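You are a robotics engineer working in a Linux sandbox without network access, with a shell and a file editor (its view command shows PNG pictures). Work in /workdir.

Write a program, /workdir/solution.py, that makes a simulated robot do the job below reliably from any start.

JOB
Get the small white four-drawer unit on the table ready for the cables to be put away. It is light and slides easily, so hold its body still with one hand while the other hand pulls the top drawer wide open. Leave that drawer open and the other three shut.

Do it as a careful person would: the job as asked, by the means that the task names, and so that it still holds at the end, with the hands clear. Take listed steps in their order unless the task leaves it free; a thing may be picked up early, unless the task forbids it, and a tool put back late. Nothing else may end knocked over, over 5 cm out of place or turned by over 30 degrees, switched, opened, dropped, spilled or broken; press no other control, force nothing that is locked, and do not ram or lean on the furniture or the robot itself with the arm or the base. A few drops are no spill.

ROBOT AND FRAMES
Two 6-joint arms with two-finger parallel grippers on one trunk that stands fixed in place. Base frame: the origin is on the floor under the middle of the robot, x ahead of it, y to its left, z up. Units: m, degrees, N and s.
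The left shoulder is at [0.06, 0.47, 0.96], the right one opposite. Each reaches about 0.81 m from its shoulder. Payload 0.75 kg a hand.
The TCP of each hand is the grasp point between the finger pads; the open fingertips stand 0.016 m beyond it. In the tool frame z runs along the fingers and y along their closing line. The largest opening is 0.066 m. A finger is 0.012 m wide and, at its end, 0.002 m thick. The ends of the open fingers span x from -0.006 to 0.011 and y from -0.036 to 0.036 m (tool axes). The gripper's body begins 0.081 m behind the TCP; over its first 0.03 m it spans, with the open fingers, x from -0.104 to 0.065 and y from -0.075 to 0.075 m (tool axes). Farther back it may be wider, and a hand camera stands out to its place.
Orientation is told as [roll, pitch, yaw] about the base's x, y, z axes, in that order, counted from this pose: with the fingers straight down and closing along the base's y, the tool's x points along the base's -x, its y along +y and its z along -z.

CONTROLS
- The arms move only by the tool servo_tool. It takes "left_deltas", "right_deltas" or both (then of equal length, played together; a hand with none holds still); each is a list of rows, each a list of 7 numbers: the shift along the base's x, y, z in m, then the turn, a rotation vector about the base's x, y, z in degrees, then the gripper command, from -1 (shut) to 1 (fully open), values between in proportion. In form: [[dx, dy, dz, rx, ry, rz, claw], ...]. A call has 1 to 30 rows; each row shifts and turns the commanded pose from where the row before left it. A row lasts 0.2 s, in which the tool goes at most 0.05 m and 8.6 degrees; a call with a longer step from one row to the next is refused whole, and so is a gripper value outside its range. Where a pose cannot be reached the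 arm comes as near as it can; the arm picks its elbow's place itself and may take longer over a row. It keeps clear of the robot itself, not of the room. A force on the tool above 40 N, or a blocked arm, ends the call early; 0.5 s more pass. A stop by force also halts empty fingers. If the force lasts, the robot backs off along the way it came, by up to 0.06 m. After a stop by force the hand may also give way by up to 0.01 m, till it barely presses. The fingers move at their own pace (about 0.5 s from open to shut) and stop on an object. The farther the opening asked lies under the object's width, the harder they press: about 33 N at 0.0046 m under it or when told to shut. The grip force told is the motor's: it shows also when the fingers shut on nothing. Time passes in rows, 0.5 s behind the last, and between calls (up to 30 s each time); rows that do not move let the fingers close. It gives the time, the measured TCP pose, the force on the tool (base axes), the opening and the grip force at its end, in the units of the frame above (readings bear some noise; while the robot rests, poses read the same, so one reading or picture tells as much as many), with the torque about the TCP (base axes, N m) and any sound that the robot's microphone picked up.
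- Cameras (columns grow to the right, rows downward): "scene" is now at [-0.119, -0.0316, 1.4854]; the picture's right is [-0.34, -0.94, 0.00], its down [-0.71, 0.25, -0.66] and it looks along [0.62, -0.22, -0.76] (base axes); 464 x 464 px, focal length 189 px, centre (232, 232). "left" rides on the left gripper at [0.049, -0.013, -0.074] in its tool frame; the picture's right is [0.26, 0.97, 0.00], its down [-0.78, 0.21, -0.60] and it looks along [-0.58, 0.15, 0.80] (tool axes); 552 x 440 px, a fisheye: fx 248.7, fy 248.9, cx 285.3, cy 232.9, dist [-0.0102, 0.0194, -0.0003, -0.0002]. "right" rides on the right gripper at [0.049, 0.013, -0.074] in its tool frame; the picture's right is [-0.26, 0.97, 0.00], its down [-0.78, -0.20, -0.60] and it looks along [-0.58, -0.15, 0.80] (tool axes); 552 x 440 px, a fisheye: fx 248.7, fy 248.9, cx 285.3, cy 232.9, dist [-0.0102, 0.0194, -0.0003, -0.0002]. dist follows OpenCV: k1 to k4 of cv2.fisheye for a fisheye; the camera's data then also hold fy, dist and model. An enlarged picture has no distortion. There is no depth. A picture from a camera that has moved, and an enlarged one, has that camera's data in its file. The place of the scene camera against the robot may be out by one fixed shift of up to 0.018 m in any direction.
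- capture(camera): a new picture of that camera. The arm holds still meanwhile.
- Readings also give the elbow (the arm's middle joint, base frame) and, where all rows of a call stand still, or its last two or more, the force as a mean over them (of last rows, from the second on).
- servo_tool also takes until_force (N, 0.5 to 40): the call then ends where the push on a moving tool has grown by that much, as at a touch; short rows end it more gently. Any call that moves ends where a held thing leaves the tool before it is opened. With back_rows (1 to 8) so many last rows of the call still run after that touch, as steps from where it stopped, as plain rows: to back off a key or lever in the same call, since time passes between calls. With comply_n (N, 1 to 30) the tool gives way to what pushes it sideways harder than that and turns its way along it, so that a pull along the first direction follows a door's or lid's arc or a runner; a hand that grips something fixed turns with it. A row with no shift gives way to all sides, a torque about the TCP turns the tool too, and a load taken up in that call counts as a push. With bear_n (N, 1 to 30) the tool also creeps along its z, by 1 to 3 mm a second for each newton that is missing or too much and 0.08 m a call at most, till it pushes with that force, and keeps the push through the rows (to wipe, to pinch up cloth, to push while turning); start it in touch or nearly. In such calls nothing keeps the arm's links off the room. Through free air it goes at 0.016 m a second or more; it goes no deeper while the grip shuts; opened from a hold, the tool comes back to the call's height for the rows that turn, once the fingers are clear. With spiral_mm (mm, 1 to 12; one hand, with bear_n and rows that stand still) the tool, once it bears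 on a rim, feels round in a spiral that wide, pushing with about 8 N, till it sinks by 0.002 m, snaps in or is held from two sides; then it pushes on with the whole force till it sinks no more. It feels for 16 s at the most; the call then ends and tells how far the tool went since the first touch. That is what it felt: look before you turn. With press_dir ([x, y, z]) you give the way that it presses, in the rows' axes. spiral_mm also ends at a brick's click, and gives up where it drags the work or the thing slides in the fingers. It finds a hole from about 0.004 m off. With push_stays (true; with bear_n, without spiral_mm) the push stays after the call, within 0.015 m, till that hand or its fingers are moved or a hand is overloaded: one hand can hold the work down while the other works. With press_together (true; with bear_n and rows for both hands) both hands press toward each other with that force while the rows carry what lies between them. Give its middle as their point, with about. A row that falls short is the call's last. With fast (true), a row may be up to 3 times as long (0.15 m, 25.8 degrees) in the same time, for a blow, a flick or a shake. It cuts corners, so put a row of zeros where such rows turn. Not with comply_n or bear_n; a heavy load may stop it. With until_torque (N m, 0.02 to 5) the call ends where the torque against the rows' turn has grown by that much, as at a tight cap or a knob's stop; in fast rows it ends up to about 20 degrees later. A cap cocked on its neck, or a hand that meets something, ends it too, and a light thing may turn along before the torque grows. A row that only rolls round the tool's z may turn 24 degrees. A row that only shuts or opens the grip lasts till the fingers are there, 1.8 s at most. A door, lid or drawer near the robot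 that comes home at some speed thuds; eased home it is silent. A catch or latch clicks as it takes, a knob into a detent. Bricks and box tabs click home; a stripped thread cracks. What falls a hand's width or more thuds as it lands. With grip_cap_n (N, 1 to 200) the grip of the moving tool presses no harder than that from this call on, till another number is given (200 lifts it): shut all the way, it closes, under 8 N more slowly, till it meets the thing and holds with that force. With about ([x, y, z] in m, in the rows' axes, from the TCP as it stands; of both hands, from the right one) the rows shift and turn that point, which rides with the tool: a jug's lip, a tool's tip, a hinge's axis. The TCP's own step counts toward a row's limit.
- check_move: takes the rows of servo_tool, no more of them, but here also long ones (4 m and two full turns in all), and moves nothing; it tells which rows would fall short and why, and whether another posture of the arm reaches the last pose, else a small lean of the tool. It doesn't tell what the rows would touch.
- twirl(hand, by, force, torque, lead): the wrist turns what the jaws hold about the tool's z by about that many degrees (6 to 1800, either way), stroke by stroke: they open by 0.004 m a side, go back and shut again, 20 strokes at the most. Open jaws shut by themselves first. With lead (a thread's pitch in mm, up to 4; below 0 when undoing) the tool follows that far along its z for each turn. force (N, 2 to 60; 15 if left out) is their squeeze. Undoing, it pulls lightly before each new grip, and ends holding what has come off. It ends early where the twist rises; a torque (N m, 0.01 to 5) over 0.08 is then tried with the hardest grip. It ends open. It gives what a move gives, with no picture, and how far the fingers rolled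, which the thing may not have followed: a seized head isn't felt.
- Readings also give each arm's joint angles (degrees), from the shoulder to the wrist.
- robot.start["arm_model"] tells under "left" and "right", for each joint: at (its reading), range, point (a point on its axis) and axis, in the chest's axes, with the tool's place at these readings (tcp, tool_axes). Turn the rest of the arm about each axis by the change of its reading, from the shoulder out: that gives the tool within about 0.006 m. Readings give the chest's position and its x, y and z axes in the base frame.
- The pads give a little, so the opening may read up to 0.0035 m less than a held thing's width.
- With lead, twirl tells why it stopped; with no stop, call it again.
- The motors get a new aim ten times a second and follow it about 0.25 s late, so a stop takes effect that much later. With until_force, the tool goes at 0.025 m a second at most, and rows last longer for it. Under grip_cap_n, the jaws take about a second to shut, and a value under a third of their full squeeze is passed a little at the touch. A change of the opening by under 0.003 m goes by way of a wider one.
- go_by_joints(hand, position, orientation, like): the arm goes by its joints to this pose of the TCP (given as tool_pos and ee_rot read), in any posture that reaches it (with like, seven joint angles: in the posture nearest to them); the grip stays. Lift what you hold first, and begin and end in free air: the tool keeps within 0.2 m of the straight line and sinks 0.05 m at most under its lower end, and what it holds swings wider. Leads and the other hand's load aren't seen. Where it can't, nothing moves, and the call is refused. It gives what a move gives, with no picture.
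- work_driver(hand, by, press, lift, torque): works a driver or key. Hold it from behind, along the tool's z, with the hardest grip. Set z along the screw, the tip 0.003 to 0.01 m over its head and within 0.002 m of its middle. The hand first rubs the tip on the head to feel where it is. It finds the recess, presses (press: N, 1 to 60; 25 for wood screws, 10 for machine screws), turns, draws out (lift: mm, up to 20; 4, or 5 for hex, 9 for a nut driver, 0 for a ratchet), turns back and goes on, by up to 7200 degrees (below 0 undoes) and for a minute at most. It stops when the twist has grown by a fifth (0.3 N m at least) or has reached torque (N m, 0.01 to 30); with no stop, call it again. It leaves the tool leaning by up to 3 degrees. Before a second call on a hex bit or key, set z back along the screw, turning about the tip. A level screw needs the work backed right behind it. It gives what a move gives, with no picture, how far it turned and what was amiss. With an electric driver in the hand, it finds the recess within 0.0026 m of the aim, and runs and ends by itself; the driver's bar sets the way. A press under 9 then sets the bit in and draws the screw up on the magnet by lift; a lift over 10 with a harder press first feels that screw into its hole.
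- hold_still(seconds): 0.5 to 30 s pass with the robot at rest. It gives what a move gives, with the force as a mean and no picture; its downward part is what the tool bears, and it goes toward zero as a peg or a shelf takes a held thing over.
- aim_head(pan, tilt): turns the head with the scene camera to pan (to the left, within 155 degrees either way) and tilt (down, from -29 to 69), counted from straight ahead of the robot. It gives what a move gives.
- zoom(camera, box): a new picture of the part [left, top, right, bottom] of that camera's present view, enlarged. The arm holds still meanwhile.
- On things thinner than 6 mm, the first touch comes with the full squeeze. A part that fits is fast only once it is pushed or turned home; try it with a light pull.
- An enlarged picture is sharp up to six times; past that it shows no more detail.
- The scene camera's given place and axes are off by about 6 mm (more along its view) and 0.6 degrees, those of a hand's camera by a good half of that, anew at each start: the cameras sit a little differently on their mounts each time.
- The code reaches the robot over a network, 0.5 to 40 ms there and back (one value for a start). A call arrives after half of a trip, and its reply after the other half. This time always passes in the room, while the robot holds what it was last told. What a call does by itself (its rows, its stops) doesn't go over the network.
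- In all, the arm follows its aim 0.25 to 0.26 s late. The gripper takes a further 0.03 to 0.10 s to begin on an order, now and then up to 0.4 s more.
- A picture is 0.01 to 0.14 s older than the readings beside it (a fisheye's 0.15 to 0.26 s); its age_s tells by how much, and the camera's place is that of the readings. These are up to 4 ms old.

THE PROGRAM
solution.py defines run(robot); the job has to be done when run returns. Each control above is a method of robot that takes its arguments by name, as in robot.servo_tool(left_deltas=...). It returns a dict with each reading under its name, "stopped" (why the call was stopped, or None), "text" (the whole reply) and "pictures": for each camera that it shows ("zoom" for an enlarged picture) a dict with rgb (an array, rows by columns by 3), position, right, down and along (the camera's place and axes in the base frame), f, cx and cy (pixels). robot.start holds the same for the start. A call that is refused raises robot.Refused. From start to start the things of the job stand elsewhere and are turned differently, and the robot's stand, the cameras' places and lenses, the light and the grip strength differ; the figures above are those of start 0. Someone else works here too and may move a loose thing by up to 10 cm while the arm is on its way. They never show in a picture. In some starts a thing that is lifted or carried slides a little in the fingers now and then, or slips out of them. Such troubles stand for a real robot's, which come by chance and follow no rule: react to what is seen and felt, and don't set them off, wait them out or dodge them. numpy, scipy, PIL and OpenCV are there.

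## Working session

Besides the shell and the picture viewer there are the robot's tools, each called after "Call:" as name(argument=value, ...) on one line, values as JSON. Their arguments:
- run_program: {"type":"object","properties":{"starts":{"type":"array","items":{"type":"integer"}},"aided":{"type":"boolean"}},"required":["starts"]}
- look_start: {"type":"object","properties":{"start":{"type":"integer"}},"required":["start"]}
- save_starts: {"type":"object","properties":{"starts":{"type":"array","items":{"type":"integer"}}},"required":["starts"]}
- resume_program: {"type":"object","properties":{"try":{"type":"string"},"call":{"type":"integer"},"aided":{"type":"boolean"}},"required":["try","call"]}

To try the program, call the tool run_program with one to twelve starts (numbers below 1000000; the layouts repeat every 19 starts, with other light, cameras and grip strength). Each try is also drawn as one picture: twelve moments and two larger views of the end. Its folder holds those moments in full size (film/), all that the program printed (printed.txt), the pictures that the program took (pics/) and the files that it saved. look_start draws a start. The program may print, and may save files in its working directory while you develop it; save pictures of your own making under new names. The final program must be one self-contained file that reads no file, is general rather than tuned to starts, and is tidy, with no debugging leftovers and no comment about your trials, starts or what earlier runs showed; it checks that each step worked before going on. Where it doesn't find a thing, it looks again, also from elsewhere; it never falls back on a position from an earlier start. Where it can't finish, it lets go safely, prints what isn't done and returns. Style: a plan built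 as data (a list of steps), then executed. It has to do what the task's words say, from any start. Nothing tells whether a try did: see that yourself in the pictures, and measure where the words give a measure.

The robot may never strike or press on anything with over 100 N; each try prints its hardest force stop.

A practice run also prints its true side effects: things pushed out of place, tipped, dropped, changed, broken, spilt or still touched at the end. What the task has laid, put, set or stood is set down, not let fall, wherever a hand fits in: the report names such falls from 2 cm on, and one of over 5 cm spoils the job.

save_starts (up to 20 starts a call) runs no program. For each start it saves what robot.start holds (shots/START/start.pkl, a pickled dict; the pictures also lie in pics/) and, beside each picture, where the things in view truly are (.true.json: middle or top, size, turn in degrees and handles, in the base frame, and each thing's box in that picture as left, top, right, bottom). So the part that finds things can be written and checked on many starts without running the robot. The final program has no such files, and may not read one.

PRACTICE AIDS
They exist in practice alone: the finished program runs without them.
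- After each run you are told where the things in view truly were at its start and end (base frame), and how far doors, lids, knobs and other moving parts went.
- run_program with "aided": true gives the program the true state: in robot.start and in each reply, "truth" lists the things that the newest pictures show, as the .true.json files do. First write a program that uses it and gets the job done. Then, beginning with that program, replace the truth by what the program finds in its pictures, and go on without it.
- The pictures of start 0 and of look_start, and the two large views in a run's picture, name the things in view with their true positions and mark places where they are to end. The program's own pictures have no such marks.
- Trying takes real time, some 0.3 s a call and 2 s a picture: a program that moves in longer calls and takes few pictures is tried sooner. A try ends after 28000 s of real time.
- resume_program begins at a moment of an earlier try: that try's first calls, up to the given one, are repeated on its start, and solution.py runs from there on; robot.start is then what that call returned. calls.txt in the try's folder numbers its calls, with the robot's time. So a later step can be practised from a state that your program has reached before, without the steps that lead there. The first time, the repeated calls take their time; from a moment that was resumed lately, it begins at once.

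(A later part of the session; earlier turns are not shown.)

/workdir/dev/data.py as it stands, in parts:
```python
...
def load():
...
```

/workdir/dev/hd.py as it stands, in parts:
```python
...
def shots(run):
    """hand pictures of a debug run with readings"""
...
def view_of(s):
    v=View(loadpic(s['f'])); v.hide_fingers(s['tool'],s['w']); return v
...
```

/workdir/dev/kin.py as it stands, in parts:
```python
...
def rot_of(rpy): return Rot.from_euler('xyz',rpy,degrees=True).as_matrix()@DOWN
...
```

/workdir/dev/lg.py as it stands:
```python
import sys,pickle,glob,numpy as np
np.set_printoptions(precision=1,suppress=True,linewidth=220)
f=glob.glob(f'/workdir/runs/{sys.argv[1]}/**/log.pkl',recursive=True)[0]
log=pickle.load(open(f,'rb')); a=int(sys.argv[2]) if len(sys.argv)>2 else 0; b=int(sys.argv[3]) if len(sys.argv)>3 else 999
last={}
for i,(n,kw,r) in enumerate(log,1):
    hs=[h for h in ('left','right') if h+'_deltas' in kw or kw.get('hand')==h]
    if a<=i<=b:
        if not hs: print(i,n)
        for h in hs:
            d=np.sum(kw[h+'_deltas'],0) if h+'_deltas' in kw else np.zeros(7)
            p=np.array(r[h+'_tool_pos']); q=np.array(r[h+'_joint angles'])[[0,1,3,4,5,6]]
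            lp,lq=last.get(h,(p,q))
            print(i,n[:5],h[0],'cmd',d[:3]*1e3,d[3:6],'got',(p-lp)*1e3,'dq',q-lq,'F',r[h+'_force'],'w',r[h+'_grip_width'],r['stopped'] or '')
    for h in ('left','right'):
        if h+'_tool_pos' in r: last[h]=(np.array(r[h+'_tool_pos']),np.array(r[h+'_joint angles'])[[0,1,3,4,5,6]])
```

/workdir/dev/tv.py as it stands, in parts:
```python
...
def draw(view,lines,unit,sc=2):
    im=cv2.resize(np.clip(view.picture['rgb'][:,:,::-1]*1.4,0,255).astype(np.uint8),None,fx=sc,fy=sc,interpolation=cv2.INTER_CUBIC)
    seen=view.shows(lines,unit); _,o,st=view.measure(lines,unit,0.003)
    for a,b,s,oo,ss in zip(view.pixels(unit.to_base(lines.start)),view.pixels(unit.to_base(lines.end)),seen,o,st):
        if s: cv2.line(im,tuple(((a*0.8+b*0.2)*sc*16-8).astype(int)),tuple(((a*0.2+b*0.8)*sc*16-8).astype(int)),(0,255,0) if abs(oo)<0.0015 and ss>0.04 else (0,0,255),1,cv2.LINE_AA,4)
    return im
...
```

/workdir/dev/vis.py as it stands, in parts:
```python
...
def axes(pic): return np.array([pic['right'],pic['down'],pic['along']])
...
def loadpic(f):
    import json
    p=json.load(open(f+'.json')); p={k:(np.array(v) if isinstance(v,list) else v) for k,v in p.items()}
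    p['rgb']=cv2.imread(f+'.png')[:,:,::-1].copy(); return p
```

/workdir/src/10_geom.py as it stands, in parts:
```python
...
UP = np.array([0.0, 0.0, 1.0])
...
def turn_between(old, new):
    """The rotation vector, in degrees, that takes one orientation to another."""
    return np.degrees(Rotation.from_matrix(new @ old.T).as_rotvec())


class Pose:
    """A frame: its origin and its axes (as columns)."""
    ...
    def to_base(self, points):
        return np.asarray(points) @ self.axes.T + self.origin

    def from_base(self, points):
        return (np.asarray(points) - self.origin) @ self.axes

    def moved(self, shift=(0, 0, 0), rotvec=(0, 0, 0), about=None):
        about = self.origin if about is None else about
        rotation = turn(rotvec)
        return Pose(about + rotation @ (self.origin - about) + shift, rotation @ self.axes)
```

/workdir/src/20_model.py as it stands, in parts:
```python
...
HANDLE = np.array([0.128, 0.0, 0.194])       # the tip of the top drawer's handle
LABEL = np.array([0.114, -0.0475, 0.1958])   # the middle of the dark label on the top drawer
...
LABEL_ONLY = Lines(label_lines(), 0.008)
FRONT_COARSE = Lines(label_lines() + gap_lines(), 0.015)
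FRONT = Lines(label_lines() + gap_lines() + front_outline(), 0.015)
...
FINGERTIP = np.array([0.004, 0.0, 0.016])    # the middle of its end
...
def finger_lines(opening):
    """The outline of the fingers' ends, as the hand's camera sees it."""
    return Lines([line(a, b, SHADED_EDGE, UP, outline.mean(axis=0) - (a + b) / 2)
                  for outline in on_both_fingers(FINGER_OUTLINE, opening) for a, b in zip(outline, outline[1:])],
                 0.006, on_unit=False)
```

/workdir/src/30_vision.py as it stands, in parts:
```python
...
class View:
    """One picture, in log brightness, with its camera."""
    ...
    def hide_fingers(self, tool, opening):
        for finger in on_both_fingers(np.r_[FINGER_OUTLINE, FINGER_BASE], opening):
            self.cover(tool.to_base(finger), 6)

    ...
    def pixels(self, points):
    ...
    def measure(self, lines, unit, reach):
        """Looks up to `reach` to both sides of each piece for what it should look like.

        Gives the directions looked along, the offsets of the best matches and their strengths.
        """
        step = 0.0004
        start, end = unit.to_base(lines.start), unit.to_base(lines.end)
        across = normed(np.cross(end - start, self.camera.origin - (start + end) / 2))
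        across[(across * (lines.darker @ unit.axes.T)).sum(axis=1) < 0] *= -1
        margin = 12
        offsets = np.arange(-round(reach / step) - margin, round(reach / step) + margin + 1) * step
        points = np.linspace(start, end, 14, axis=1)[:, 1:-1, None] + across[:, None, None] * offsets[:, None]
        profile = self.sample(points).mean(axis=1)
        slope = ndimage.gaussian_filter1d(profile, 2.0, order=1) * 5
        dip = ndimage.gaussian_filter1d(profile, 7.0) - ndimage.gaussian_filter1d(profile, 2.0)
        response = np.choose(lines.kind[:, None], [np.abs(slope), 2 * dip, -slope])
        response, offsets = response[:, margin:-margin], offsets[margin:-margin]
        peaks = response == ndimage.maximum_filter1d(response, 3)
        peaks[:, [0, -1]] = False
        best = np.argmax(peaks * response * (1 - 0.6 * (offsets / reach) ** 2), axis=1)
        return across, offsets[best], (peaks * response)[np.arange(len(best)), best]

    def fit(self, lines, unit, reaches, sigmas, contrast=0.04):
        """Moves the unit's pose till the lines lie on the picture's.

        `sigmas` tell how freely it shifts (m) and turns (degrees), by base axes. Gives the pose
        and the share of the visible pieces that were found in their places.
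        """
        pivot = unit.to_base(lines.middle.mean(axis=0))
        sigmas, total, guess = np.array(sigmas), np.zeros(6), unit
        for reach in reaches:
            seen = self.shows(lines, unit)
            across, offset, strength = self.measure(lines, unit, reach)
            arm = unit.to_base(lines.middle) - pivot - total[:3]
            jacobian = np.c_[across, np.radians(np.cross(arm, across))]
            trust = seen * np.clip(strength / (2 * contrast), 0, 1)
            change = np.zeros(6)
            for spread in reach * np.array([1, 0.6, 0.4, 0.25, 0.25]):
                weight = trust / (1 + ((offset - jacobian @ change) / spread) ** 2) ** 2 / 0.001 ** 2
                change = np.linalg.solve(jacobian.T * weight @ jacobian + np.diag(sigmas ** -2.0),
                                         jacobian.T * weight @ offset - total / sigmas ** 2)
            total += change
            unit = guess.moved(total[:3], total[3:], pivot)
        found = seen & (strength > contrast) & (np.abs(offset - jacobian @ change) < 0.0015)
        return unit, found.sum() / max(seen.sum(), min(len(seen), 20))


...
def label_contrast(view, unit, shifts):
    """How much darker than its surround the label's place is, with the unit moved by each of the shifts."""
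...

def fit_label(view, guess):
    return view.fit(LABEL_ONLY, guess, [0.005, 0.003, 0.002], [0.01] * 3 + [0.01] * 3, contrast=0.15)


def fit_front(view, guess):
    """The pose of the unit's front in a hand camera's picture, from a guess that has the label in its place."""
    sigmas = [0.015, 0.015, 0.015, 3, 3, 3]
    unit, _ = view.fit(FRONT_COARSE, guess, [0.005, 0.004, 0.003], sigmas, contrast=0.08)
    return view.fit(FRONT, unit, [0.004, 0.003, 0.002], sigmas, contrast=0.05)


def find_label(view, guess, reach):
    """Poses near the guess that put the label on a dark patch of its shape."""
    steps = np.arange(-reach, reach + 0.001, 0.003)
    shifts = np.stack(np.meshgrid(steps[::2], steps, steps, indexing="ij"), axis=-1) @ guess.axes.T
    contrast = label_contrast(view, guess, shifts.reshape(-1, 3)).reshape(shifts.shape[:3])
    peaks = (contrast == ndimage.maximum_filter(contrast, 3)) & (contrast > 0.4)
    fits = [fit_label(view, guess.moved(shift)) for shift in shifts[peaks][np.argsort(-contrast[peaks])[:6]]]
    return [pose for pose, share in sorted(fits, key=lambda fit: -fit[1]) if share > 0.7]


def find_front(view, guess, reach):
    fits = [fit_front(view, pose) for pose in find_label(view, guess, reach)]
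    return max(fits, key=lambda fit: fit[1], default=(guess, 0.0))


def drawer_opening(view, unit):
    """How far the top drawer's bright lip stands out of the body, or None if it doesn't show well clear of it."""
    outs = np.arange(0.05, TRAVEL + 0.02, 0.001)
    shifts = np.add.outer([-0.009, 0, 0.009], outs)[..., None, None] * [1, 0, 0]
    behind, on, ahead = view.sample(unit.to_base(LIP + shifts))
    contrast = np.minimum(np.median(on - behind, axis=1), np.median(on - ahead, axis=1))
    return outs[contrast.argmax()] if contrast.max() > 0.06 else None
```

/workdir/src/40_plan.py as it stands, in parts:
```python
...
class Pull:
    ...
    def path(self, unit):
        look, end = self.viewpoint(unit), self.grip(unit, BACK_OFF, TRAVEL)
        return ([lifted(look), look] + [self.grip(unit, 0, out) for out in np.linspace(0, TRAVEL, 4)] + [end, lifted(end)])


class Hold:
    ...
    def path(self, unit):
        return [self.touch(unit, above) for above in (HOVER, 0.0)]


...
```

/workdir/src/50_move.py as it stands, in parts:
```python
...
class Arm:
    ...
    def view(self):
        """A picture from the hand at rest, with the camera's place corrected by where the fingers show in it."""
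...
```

```bash
cd /workdir && cat > dev/t15.py <<'E'
import sys; sys.path.insert(0,'dev')
from hd import *
exec(open('src/40_plan.py').read())
np.set_printoptions(precision=1,suppress=True,linewidth=200,sign=' ')
def cal(s):
    v=View(loadpic(s['f'])); shown,share=v.fit(finger_lines(s['w']),s['tool'],[0.008,0.005,0.003,0.002],[0.004]*3+[0.01]*3,contrast=0.15)
    return -s['tool'].from_base(shown.origin),share
if __name__=='__main__':
  for run in sys.argv[1:]:
    S=shots(run); u=S[0]['unit']; f_=u; log=pickle.load(open(f'runs/{run}/log.pkl','rb')); mount=(np.zeros(3),0); ims=[]; print(run)
    for k,s in enumerate(S[:-1]):
        m=cal(s)
        if m[1]>max(mount[1],.6): mount=m
        v=View(loadpic(s['f'])); v.camera=v.camera.moved(s['tool'].axes@mount[0]); v.hide_fingers(s['tool'],s['w'])
        f_,q=find_front(v,f_,0.021 if k else .051); t=s['tool']; H=f_.to_base(HANDLE)
        txt='%d %.2f mount %s %.2f handle %s rot %s tip-handle %s'%(s['call'],q,m[0]*1e3,m[1],(H-u.to_base(HANDLE))@u.axes*1e3,turn_between(u.axes,f_.axes)@u.axes,(t.to_base(FINGERTIP)-H)@u.axes*1e3)
        nxt=log[s['call']+1][2] if s['call']+2<len(log) else {}
        h=s['hand']
        if abs(nxt.get(h+'_grip_width',0)-.027)<.002:
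            t=Pose(nxt[h+'_tool_pos'],rot_of(nxt[h+'_ee_rot'])); txt+=' -> at grip %s w %.4f'%((t.to_base(FINGERTIP)-H)@u.axes*1e3,log[s['call']+2][2][h+'_grip_width'])
            r2=log[s['call']+2][2]; t2=Pose(r2[h+'_tool_pos'],rot_of(r2[h+'_ee_rot'])); txt+=' shut %s'%((t2.to_base(FINGERTIP)-H)@u.axes*1e3)
            im=draw(v,FRONT,f_,2); cv2.circle(im,tuple((v.pixels(H)*2).astype(int)),3,(255,0,255),-1); ims.append(im[:600,300:900])
        print(txt)
  cv2.imwrite('dev/m.png',np.hstack(ims))
E
python3 dev/t15.py 012_start43 012_start24
```

```text
012_start43
12 0.95 mount [-0.4 -2.4  5.1] 0.87 handle [  2.6  25.    3.9] rot [-0.8 -0.3 -2.2] tip-handle [108.1 -34.6  -1.6]
15 1.00 mount [-1.1 -1.7  5.4] 0.83 handle [-0.  21.7  3.8] rot [-0.8 -0.  -4.2] tip-handle [110.8 -30.8  -1.8]
19 1.00 mount [-1.6 -1.7  5.4] 0.83 handle [  1.   22.5   3.9] rot [-0.8 -0.2 -4.6] tip-handle [109.8 -31.7  -2.5]
23 0.93 mount [ 0.8 -3.2  1.8] 0.67 handle [  1.2  20.7   4.4] rot [-1.4 -1.2 -3.4] tip-handle [48.4 -1.8 -0.7]
26 0.98 mount [-1.5 -1.8  6.1] 0.70 handle [  1.1  18.2   5.1] rot [-1.4 -1.3 -3.5] tip-handle [13.5  0.1 -1.4] -> at grip [-8.8 -1.8 -4.9] w 0.0090 shut [-9.3 -1.7 -5.1]
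012_start24
12 0.00 mount [ 0.1  0.   0.9] 0.77 handle [ 0.  0.  0.] rot [ 0.  0.  0.] tip-handle [ 100.     7.1    2.6]
15 0.93 mount [ 0.2 -0.2  0.9] 0.80 handle [-1.7 24.4  3.1] rot [-1.2 -1.  -2.6] tip-handle [102.1 -17.8  -1.6]
19 0.93 mount [ 0.2  0.2  1.5] 0.73 handle [-1.1 24.   3. ] rot [-1.2 -1.  -3.2] tip-handle [101.7 -17.6  -2.9]
23 1.00 mount [ 0.1  0.2  0.9] 0.77 handle [-0.7 20.4  4.1] rot [-1.6 -1.7 -2.2] tip-handle [49.9  2.7 -1.2]
27 1.00 mount [ 0.2  0.   0.9] 0.70 handle [-2.3 17.8  4.7] rot [-1.6 -1.4 -3.4] tip-handle [17.4  2.8 -2.1]
31 0.98 mount [ 0.2 -0.   1.2] 0.70 handle [-2.2 17.5  4.4] rot [-1.7 -1.7 -3. ] tip-handle [ 14.7   0.8   2.4] -> at grip [-9.7 -3.6  1. ] w 0.0221 shut [-11.1  -3.2   2.8]
41 0.93 mount [ 0.1 -0.2  0.1] 0.77 handle [-7.  21.5  3.7] rot [-1.6 -2.3 -2.8] tip-handle [56.9 -7.1  4.4]
44 0.86 mount [ 0.3  0.2  0.8] 0.67 handle [-3.4 16.4  4.8] rot [-1.2  0.1 -5.4] tip-handle [ 12.5   2.9   0.2]
47 0.90 mount [ 0.3  0.2  0.6] 0.70 handle [-2.5 17.5  3.2] rot [-1.5  1.7 -4.3] tip-handle [14.9 -3.1  0.1] -> at grip [-7.9  1.1  3.8] w 0.0090 shut [-8.4  1.  -2.9]
```

View /workdir/dev/m.png

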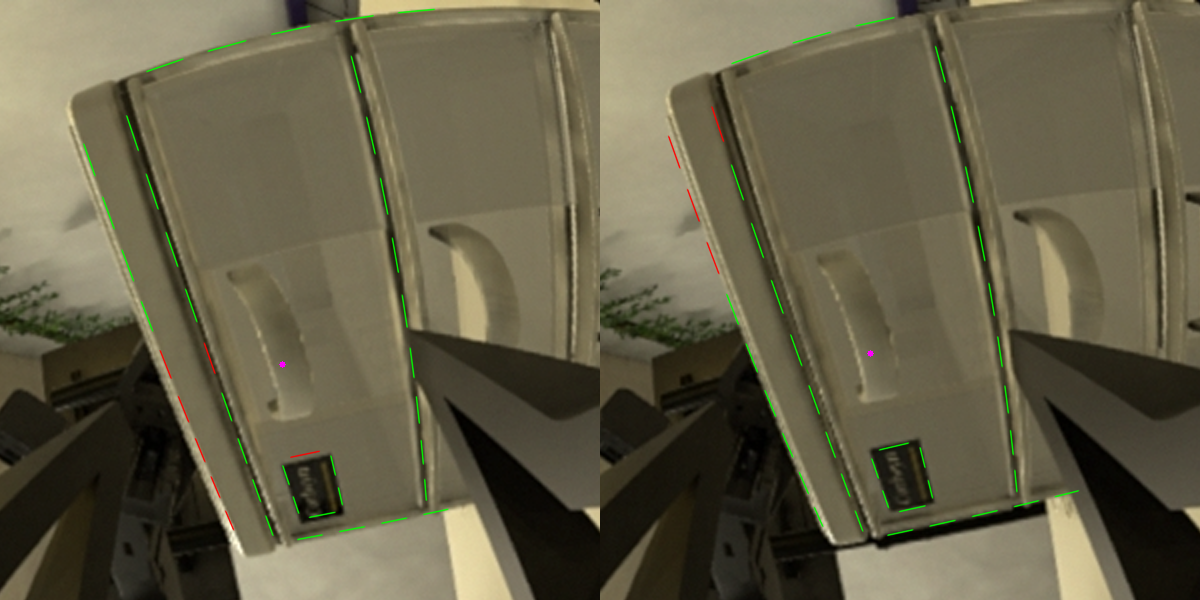

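```bash
cd /workdir && cat > dev/t16.py <<'E'
import sys,os; os.environ['OMP_NUM_THREADS']='1'; os.environ['OPENBLAS_NUM_THREADS']='1'; sys.path.insert(0,'dev')
from t15 import *
from multiprocessing import Pool
def job(run):
    S=shots(run); u=S[0]['unit']; f_=u; log=pickle.load(open(f'runs/{run}/log.pkl','rb')); mount=(np.zeros(3),0); txt=''
    for k,s in enumerate(S[:-1]):
        if s['w']<.06:
            if abs(s['w']-.027)<.002:
                v=View(loadpic(s['f'])); v.camera=v.camera.moved(s['tool'].axes@mount[0]); v.hide_fingers(s['tool'],s['w'])
                g,q=fit_front(v,f_); txt+=' seen at grip %s %.2f'%((s['tool'].to_base(FINGERTIP)-g.to_base(HANDLE))@u.axes*1e3,q)
            continue
        m=cal(s)
        if m[1]>max(mount[1],.6): mount=m
        v=View(loadpic(s['f'])); v.camera=v.camera.moved(s['tool'].axes@mount[0]); v.hide_fingers(s['tool'],s['w'])
        f_,q=find_front(v,f_,0.021 if k else .051); H=f_.to_base(HANDLE); h=s['hand']
        nx=[r for n,kw,r in log[s['call']:] if h+'_deltas' in kw]
        tip=lambda r:(Pose(r[h+'_tool_pos'],rot_of(r[h+'_ee_rot'])).to_base(FINGERTIP)-H)@u.axes*1e3
        if len(nx)>3 and abs(nx[0][h+'_grip_width']-.027)<.002:
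            txt+='%-12s L%2d mount %s before %s at %s shut %s pull %s w %.1f'%(run,int(run.split('start')[1])%19,mount[0]*1e3,tip(nx[0])[2:],tip(nx[1]),tip(nx[2]),tip(nx[3])[2:],nx[2][h+'_grip_width']*1e3)
    return txt
with Pool() as p: print('\n'.join(t for t in p.map(job,[f.split('/')[1] for f in sorted(glob.glob('runs/%s*/log.pkl'%sys.argv[1])) if f!='runs/012_start38/log.pkl']) if t))
E
python3 dev/t16.py '01[012]'
```

```text
010_start1   L 1 mount [ 0.8 -3.5 -0.9] before [-1.2] at [-8.7 -0.7 -0.7] shut [-8.8 -0.2 -2.1] pull [-1.8] w 8.6 seen at grip [-9.5  0.3  0.1] 0.94
010_start13  L13 mount [ 1.  -0.8  1.5] before [-1.1] at [-12.2  -0.9  -2. ] shut [-13.2  -0.8  -0.7] pull [-0.7] w 9.1 seen at grip [-12.2  -0.9  -2.8] 1.00
010_start16  L16 mount [ 0.3 -0.8  2.8] before [-2.] at [-7.2 -3.3 -2.4] shut [-7.5 -1.6 -0.3] pull [-1.9] w 9.2 seen at grip [-8.1 -4.1 -2.7] 0.91
010_start3   L 3 mount [-0.6  2.2  0.3] before [ 0.2] at [-9.2  3.3  1.7] shut [-10.3   3.8   0.6] pull [ 0.3] w 9.0 seen at grip [-11.9  -0.2  -0.1] 1.00
010_start4   L 4 mount [ 0.  -0.7 -2.1] before [-1.4] at [-7.3 -3.1 -1.1] shut [-6.7 -1.8  0. ] pull [-1.2] w 9.1 seen at grip [-5.7 -4.3 -0.6] 0.81
010_start7   L 7 mount [-2.6  0.5  1.8] before [ 1.6] at [-8.1  3.1 -0.9] shut [-8.1  2.3 -2.6] pull [-2.5] w 9.1 seen at grip [-6.8  2.8 -0.5] 0.90
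011_start21  L 2 mount [ 3.8  0.6 -4.6] before [-1.1] at [-10.    1.1  -0.4] shut [-11.    1.8   1.6] pull [ 1.3] w 8.9 seen at grip [-9.3  1.6 -0.2] 0.91
011_start22  L 3 mount [ 3.   0.8  4.9] before [ 1.] at [-14.8  -1.4   1.7] shut [-15.5  -0.9   0.3] pull [ 0.3] w 8.9 seen at grip [-13.9  -0.4   1. ] 0.91
011_start23  L 4 mount [ 0.3 -0.5  4.5] before [ 2.7] at [-2.2 -3.3 -1.3] shut [-2.4 -2.9 -3.4] pull [-3.8] w 9.4 seen at grip [-0.7 -3.4 -1. ] 0.91
011_start25  L 6 mount [ 0.8 -3.6  5.7] before [ 1.1] at [-4.8 -0.8 -0.3] shut [-4.4  0.6 -0.6] pull [-1.3] w 9.5 seen at grip [-5.6 -1.9 -3.2] 0.88
011_start26  L 7 mount [-1.4  1.9 -1.8] before [ 2.2] at [-7.8  1.1 -0.2] shut [-8.2 -0.7 -0.1] pull [-0.4] w 8.7 seen at grip [-7.   1.  -1.1] 0.91
011_start28  L 9 mount [-1.9 -1.4  2.8] before [-4.2] at [-6.6 -0.9  1.1] shut [-6.8 -0.5 -3.4] pull [-3.1] w 9.3 seen at grip [-4.8 -0.4  1.2] 0.89
011_start32  L13 mount [ 0.1 -1.4 -2.2] before [-2.6] at [-6.4  1.9 -1.1] shut [-7.8  1.7 -0.8] pull [-0.7] w 8.8 seen at grip [-7.4  0.7 -1. ] 0.94
011_start35  L16 mount [-4.6  2.8  1.6] before [ 0.] at [-11.5  -2.4  -1.6] shut [-12.   -1.1   0.2] pull [ 0.3] w 9.8 seen at grip [-11.   -2.2  -1.1] 0.71
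011_start36  L17 mount [ 0.4  0.6 -0.4] before [-1.2] at [-9.9  0.4 -0.7] shut [-10.7   0.   -1.6] pull [-1.6] w 9.2 seen at grip [-9.9  0.5  0.1] 1.00
012_start24  L 5 mount [ 0.2 -0.2  0.9] before [ 3.4] at [-9.7 -3.6  1. ] shut [-11.1  -3.2   2.8] pull [ 2.] w 22.1012_start24  L 5 mount [ 0.2 -0.2  0.9] before [-0.6] at [-7.9  1.1  3.8] shut [-8.4  1.  -2.9] pull [-3.] w 9.0
012_start39  L 1 mount [-0.3  1.1  1.2] before [-0.5] at [-9.9 -0.1 -1. ] shut [-10.    0.3  -1.4] pull [-1.2] w 8.7
012_start43  L 5 mount [-0.4 -2.4  5.1] before [-2.3] at [-8.8 -1.8 -4.9] shut [-9.3 -1.7 -5.1] pull [-5.1] w 9.0
012_start46  L 8 mount [ 1.3  1.8  1. ] before [-0.6] at [-10.7   0.4   0.8] shut [-11.1  -0.3  -0.6] pull [-0.6] w 8.8
012_start48  L10 mount [-2.2  3.6  3.8] before [-0.4] at [-9.1 -0.7  0.9] shut [-9.6 -1.1 -0. ] pull [ 0.8] w 8.7
012_start49  L11 mount [-1.7  0.6  0.8] before [ 0.1] at [-8.1  0.  -0.3] shut [-8.7  0.7  1. ] pull [ 0.8] w 9.0
012_start50  L12 mount [ 1.3  2.5 -4.3] before [ 2.1] at [-14.9  -2.7   2.8] shut [-15.5  -3.6   0.3] pull [ 0.7] w 9.2
012_start52  L14 mount [-0.5  2.5 -0.4] before [ 0.] at [-9.9  1.3 -6. ] shut [-10.3   0.9  -0.8] pull [-0.5] w 9.0
012_start53  L15 mount [-2.5  0.5 -5.8] before [-1.4] at [-11.    0.9   0.5] shut [-11.4   1.1  -0.1] pull [-0.1] w 8.7
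012_start56  L18 mount [-0.9 -0.6  0.3] before [-1.5] at [-5.3 -2.1 -2.9] shut [-5.3 -3.  -1.2] pull [-1.3] w 9.2
```

```bash
cd /workdir && python3 dev/lg.py 012_start52 18 36 | grep servo; echo; python3 dev/lg.py 012_start43 18 34 | grep servo; cat dev/play.py
```

```text
20 servo l cmd [ 16.  -75.6   5.6] [ 0.8 -2.8 -4. ] got [ 15.4 -73.9   4. ] dq [  8.1   5.3 -12.8   1.4  -3.5   4.8] F [-19.0, 3.6, 4.7] w 0.0659 
23 servo l cmd [ -4.8 -33.5  -9.4] [-0.4  0.7  1.5] got [ -3.  -33.7  -5.8] dq [ 3.7  0.3  0.8  2.7 -4.5 -1.2] F [4.8, -0.6, 3.6] w 0.0659 
24 servo l cmd [4.2 2.9 9.5] [-0.8 -0.8  0.2] got [1.9 0.5 1.9] dq [ 0.   0.  -0.1  0.8  0.   0.1] F [-18.0, 3.3, 2.5] w 0.0659 
27 servo l cmd [0. 0. 0.] [0. 0. 0.] got [0.1 0.1 0.7] dq [ 0.   0.  -0.1  0.1  0.2  0. ] F [-13.3, 2.3, 3.9] w 0.0273 
28 servo l cmd [ -6.2 -27.9  11.2] [ 0.7 -1.4  1. ] got [ -4.9 -25.1  -5.8] dq [ 2.8  0.   0.7  1.3 -3.6 -0.5] F [20.8, -4.9, -7.8] w 0.0273 
29 servo l cmd [0. 0. 0.] [0. 0. 0.] got [ 0.4 -0.4  5.2] dq [ 0.1 -0.6  0.   0.  -0.1  0.4] F [5.1, 0.2, 0.5] w 0.009 
30 servo l cmd [ 1.8 51.5 -2. ] [-0.   0.1 -0.1] got [ 3.7 48.6  0.1] dq [-5.3 -1.2  2.9 -2.   4.6 -1.4] F [21.1, -4.5, -0.1] w 0.009 
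31 servo l cmd [ 1.4 48.3 -1. ] [ 0.6 -0.2 -0.4] got [ 1.7 49.8  0.3] dq [-5.5 -0.6  1.2 -3.3  4.7 -0.4] F [8.8, -2.7, 0.2] w 0.009 
32 servo l cmd [  4.5  48.2 -14.2] [ 0.3  1.4 -0.1] got [ 1.8 45.5  0.4] dq [-5.1  0.1 -0.6 -3.2  4.4  0.3] F [-18.5, -2.1, 6.2] w 0.009 
33 servo l cmd [0. 0. 0.] [0. 0. 0.] got [-0.8  1.3 -2. ] dq [-0.1  0.3 -0.4 -0.6  0.3 -0.2] F [-17.9, -1.1, 4.6] w 0.0269 
34 servo l cmd [ 2.1 30.   1.2] [-0.1  0.2 -0.2] got [ 3.1 29.2  1.4] dq [-3.2  0.6 -1.4 -1.6  2.8  0.4] F [-19.8, -2.4, 4.6] w 0.0269 
35 servo l cmd [0. 0. 0.] [0. 0. 0.] got [ 0.3  0.4 -1. ] dq [-0.1  0.1 -0.1  0.   0.   0. ] F [-15.5, -1.4, 4.0] w 0.0658 

20 servo r cmd [53.8 36.4  1.5] [-0.6  0.9 -5.6] got [52.  33.4  0.3] dq [  4.2   4.8 -12.2   8.7 -10.3  -0.4] F [-9.8, -6.6, 4.9] w 0.0659 
21 servo r cmd [ 4.4 -0.5  3.9] [ 0.7 -0.6  0. ] got [4.8 1.7 2. ] dq [-0.1  0.6 -1.2 -0.1 -0.1 -0.1] F [-11.6, -4.9, 4.8] w 0.0659 
24 servo r cmd [18.7 29.8 -0.8] [-0.6  1.4  1.7] got [19.5 28.4  0.1] dq [ 1.5  3.6 -8.3 -1.8 -4.8  3.6] F [-13.3, -7.8, 3.9] w 0.0659 
27 servo r cmd [0. 0. 0.] [0. 0. 0.] got [ 0.6 -0.1 -0.8] dq [ 0.   0.   0.   0.  -0.4  0.1] F [-10.2, -6.0, 3.7] w 0.027 
28 servo r cmd [11.9 21.1 -1.3] [-0.1  0.1  0.4] got [10.7 19.3 -2.5] dq [ 1.3  2.7 -5.3 -0.1 -2.8  0.9] F [-14.6, -12.0, 4.5] w 0.0271 
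29 servo r cmd [0. 0. 0.] [0. 0. 0.] got [ 0.4  0.4 -0.2] dq [ 0.   0.2 -0.2 -0.1  0.3  0.6] F [-13.7, -9.2, 5.8] w 0.009 
30 servo r cmd [-29.4 -43.2  12.7] [ 0.5 -1.2 -0. ] got [-27.3 -39.7  -0.1] dq [-2.9 -5.3 11.4 -1.   6.4 -1.8] F [11.6, 8.7, -6.5] w 0.009 
31 servo r cmd [-28.  -39.6   0.4] [-0.  -0.1  0.1] got [-28.3 -39.8  -0.2] dq [-3.6 -5.  10.4 -2.4  5.4 -1. ] F [11.2, 7.3, -10.8] w 0.009 
32 servo r cmd [-27.5 -40.1  -0.5] [-0.  -0.1  0. ] got [-28.3 -40.7  -0.5] dq [-4.6 -4.4  9.4 -3.7  5.2 -0.9] F [10.2, 7.1, -13.4] w 0.009 
33 servo r cmd [0. 0. 0.] [0. 0. 0.] got [ 0.3 -0.5  5.9] dq [-0.1 -0.6  0.   0.   0.2 -0.2] F [9.6, 5.3, -9.6] w 0.0269 
34 servo r cmd [-20.7 -23.9   0.2] [-0.2  0.   0.2] got [-20.4 -23.    3.9] dq [-3.2 -3.5  5.6 -3.4  2.5 -0.2] F [10.9, 5.1, -9.1] w 0.0269 
import sys; sys.path.insert(0,'dev')
from tp import *
import glob
np.set_printoptions(precision=2,suppress=True,linewidth=200)
for run in sys.argv[1:]:
    log=pickle.load(open(glob.glob(f'runs/{run}/**/log.pkl',recursive=True)[0],'rb'))
    cmd=None; rec=[]
    for n,kw,r in log:
        if n=='go_by_joints':
            if cmd is not None: break
            h=kw['hand']; cmd=Pose(kw['position'],kin.rot_of(kw['orientation'])); fl=kw['like'][5]<0; lq=None
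        if cmd is None: continue
        if n=='servo_tool' and h+'_deltas' in kw:
            if kw[h+'_deltas'][0][6]<-0.9 and r[h+'_grip_width']>0.003: break
            for row in kw[h+'_deltas']: cmd=cmd.moved(row[:3],row[3:6])
        elif n!='go_by_joints': continue
        q=M[h].joints(Pose(r[h+'_tool_pos'],kin.rot_of(r[h+'_ee_rot'])),fl); qc=M[h].joints(cmd,fl)
        if lq is not None and qc is not None and q is not None: rec.append(np.r_[q-lq,qc-q])
        lq=q
    rec=np.array(rec); print(run,h)
    for j in (0,1,3,4,5,6):
        print('  j',j,'up',rec[rec[:,j]>0.4,7+j],'down',rec[rec[:,j]<-0.4,7+j])
```

```bash
cd /workdir && cp src/30_vision.py dev/30_old.py && python3 - <<'E'
def sub(f,*pairs):
    s=open(f).read()
    for a,b in pairs:
        assert s.count(a)==1,(f,a,s.count(a))
        s=s.replace(a,b)
    open(f,'w').write(s)
s=open('src/30_vision.py').read()
a=s.index("def fit_label"); b=s.index("def drawer_opening")
s=s[:a]+'''def find_label(view, guess, reach):
    """Poses within `reach` of the guess that put the label on a dark patch of its shape, best first."""
    label, eye = guess.to_base(LABEL), view.camera.origin
    steps = np.arange(-reach, reach + 0.001, 0.003)
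    places = label + steps[:, None, None] * guess.axes[:, 1] + steps[:, None] * guess.axes[:, 2]
    shifts = np.array([eye + (places - eye) * farther - label for farther in (1, 0.88, 1.14)])
    contrast = label_contrast(view, guess, shifts.reshape(-1, 3)).reshape(shifts.shape[:3])
    peaks = (contrast == ndimage.maximum_filter(contrast, 5)) & (contrast > 0.4)
    fits = [view.fit(LABEL_ONLY, guess.moved(shift), [0.005, 0.003, 0.002, 0.002], [0.02] * 3 + [0.01] * 3, contrast=0.15)
            for shift in shifts[peaks][np.argsort(-contrast[peaks])[:10]]]
    return [pose for pose, share in sorted(fits, key=lambda fit: -fit[1]) if share > 0.5]


def fit_front(view, guess):
    """The pose of the unit's front in a hand camera's picture, from a guess that has the label in its place."""
    sigmas = [0.02, 0.02, 0.02, 3, 3, 3]
    unit, _ = view.fit(FRONT_COARSE, guess, [0.005, 0.004, 0.003], sigmas, contrast=0.08)
    return view.fit(FRONT, unit, [0.004, 0.003, 0.002], sigmas, contrast=0.05)


def find_front(view, guess, reach, turns):
    """The best fit of the front round any label near the guess, starting from each of these turns about it."""
    fits = [fit_front(view, pose.moved(rotvec=UP * angle, about=pose.to_base(LABEL)))
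            for pose in find_label(view, guess, reach)[:4] for angle in turns]
    return max(fits, key=lambda fit: fit[1], default=(guess, 0.0))


'''+s[b:]
open('src/30_vision.py','w').write(s)
sub('src/30_vision.py',
("""        return across, offsets[best], (peaks * response)[np.arange(len(best)), best]
""","""        before, top, after = (response[np.arange(len(best)), best + k] for k in (-1, 0, 1))
        between = (after - before) / (2 * np.maximum(2 * top - before - after, 1e-6))
        return across, offsets[best] + step * np.clip(between, -0.5, 0.5), top * (best > 0)
"""),
("""        found = seen & (strength > contrast) & (np.abs(offset - jacobian @ change) < 0.0015)
""","""        found = (seen & (strength > contrast)) / (1 + ((offset - jacobian @ change) / 0.0015) ** 4)
"""))
E
cat > dev/t17.py <<'E'
import sys,os; os.environ['OMP_NUM_THREADS']='1'; os.environ['OPENBLAS_NUM_THREADS']='1'; sys.path.insert(0,'dev')
from t15 import *
from multiprocessing import Pool
cv2.setNumThreads(1)
def job(run):
    S=shots(run); u=S[0]['unit']; mount=(np.zeros(3),0); rng=np.random.default_rng(1); res=[]
    if run=='012_start38': 
        o=[]
        for s in S:
            t=time.time(); e=u if s['hand']=='right' else u.moved(rotvec=UP*180)
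            f,q=find_front(view_of(s),e,.1,(0,-6,6,-12,12)); o.append('%s %.2f %s %s %.1fs'%(s['hand'],q,(f.to_base(HANDLE)-e.to_base(HANDLE))@e.axes*1e3,turn_between(e.axes,f.axes),time.time()-t))
        return '\n'.join(o),[]
    f_=u; qs=[]; X=[]
    for k,s in enumerate(S[:-1]):
        if s['w']<.06: break
        m=cal(s)
        if m[1]>max(mount[1],.6): mount=m
    for k,s in enumerate(S[:-1]):
        if s['w']<.02: break
        v=View(loadpic(s['f'])); v.camera=v.camera.moved(s['tool'].axes@mount[0]); v.hide_fingers(s['tool'],s['w'])
        if s['w']<.06: f_,q=fit_front(v,f_)
        else: f_,q=find_front(v,f_,*((0.021,(0,-4,4)) if k else (.1,(0,-6,6,-12,12))))
        qs.append(q); X.append((f_.to_base(HANDLE)-u.to_base(HANDLE))@u.axes*1e3)
        if s['w']>.06: last=v,f_
    X=np.array(X); v,f_=last
    P=np.array([(find_front(v,f_.moved(rng.normal(0,.003,3),rng.normal(0,1.5,3),f_.to_base(HANDLE)),.015,(0,-4,4))[0].to_base(HANDLE)-f_.to_base(HANDLE))@u.axes*1e3 for _ in range(6)])
    return '%-12s q %s x %s scatter %s'%(run,(np.array(qs)*100).round().astype(int),X[:,0],P.std(0)),P.std(0)
with Pool() as p: R=p.map(job,[f.split('/')[1] for f in sorted(glob.glob('runs/%s*/log.pkl'%sys.argv[1]))],1)
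print('\n'.join(r[0] for r in R)); print(np.mean([r[1] for r in R if len(r[1])],0))
E
time python3 dev/t17.py '01[012]'
```

```text
010_start1   q [ 93  95  94  90  94  92] x [-4.7 -4.9 -2.8 -2.9 -0.9 -0.2] scatter [ 0.4  0.2  0.2]
010_start13  q [ 87  89  88  94  89  92] x [ 2.   1.9  3.  -2.8 -3.4 -4.2] scatter [ 0.1  0.1  0.1]
010_start16  q [ 87  87  87  91  92  97] x [ 6.1  6.7  6.8  4.8 -1.9 -2.5] scatter [ 0.2  0.1  0.1]
010_start3   q [ 94  95  93  91  88  91  85] x [ 2.1  3.1  2.6 -0.2 -2.  -0.6 -2.6] scatter [ 0.6  0.3  0.1]
010_start4   q [ 98  97  98  93  88  80] x [-12.4 -12.6  -9.2  -6.4  -5.2  -6.8] scatter [ 0.3  0.2  0.1]
010_start7   q [ 86  88  84  89  89  93] x [-8.8 -9.3 -5.7 -8.5 -7.8 -8.4] scatter [ 0.3  0.3  0.2]
011_start21  q [ 92  95  95  92  90  83] x [ 4.4  5.   4.3  2.  -0.1 -1.3] scatter [ 0.2  0.1  0.1]
011_start22  q [ 93  95  96  88  87  94  85] x [ 1.3  1.8  0.6 -0.3 -3.1 -1.9 -3.1] scatter [ 0.2  0.2  0.1]
011_start23  q [ 96  95  96  85  87  89] x [-18.5 -20.  -17.3 -17.3 -15.7 -17.2] scatter [ 0.6  0.3  0.3]
011_start24  q [ 96] x [-0.4] scatter [ 0.2  0.1  0.2]
011_start25  q [ 91  94  96  94  90  89  87] x [-13.8 -16.5 -16.  -16.  -14.7 -14.3 -13.5] scatter [ 0.8  0.4  0.2]
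011_start26  q [ 87  84  85  90  90  89] x [-0.7 -0.7  2.6  1.5  0.7 -0.7] scatter [ 0.2  0.3  0.2]
011_start28  q [ 96  96  92  95  95  86  88] x [ 12.6  12.2  16.3  14.6  14.8  20.   17.9] scatter [ 0.1  0.2  0.2]
011_start32  q [ 89  87  86  88  91  91] x [ 1.1  0.5  2.6  2.4 -3.8 -3.9] scatter [ 0.1  0.1  0.1]
011_start35  q [ 84  86  80  86  86  85  78] x [ 4.8  6.   7.3  3.6  2.8  2.9  1.9] scatter [ 2.9  0.2  0.4]
011_start36  q [ 88  89  88  91  97  98] x [ 2.4  2.6  3.7 -2.8 -3.2 -3.5] scatter [ 0.3  0.2  0.2]
012_start24  q [ 90  91  92  98  96  96  92  84  88] x [-0.9 -1.9 -0.3 -1.  -2.4 -2.3 -7.5 -6.2 -3.5] scatter [ 0.4  0.3  0.4]
right 0.78 [-22.5 -61.7 -23.9] [-2.3  3.5 11.4] 1.5s
left 0.36 [ 19.   91.   94.3] [-1.3  4.4  4.6] 0.5s
right 0.77 [-25.6 -63.4 -23.9] [-1.4  3.9 11.7] 1.4s
left 0.00 [ 0.  0.  0.] [ 0.  0.  0.] 0.2s
right 0.79 [-16.5 -60.3 -24.1] [-1.2  3.7  8.4] 1.4s
left 0.00 [ 0.  0.  0.] [ 0.  0.  0.] 0.2s
right 0.80 [-22.9 -61.5 -23.7] [-2.5  3.4 11.6] 1.4s
left 0.28 [ 14.6  84.6  95.4] [ 0.1 -0.7 -6. ] 0.4s
012_start39  q [ 94  93  93  94  88] x [-4.2 -4.3 -1.3 -2.3 -1.1] scatter [ 1.   0.5  0.4]
012_start43  q [ 94  97  98  94  93] x [ 0.3  0.2  0.6  0.6  0.5] scatter [ 0.   0.2  0.2]
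012_start46  q [ 87  89  89  87  92] x [ 1.   2.2  3.   5.9  5. ] scatter [ 0.2  0.1  0.1]
012_start48  q [ 92  91  93  95  93] x [  7.6   7.7  10.7   8.7   6.9] scatter [ 0.3  0.2  0.2]
012_start49  q [ 97  97  96  92  92] x [ -2.7  -2.7  -4.5  -8.7 -10.5] scatter [ 0.2  0.2  0. ]
012_start50  q [ 95  95  95  93  93  94] x [ 0.9  0.9  4.9  3.   1.8  1.5] scatter [ 0.2  0.2  0.2]
012_start52  q [ 92  91  90  94  99] x [-6.8 -5.4 -2.3 -1.7 -1.9] scatter [ 0.3  0.1  0.2]
012_start53  q [ 89  92  91  94  91] x [ 4.6  4.9  4.6  3.   1.9] scatter [ 0.2  0.2  0.1]
012_start56  q [ 91  90  92  94  97  94] x [ 4.3  2.4 -0.3 -3.3 -2.5 -2.4] scatter [ 0.6  0.2  0.2]
[ 0.4  0.2  0.2]
real	0m51.070s
user	1m38.254s
sys	0m1.527s
```

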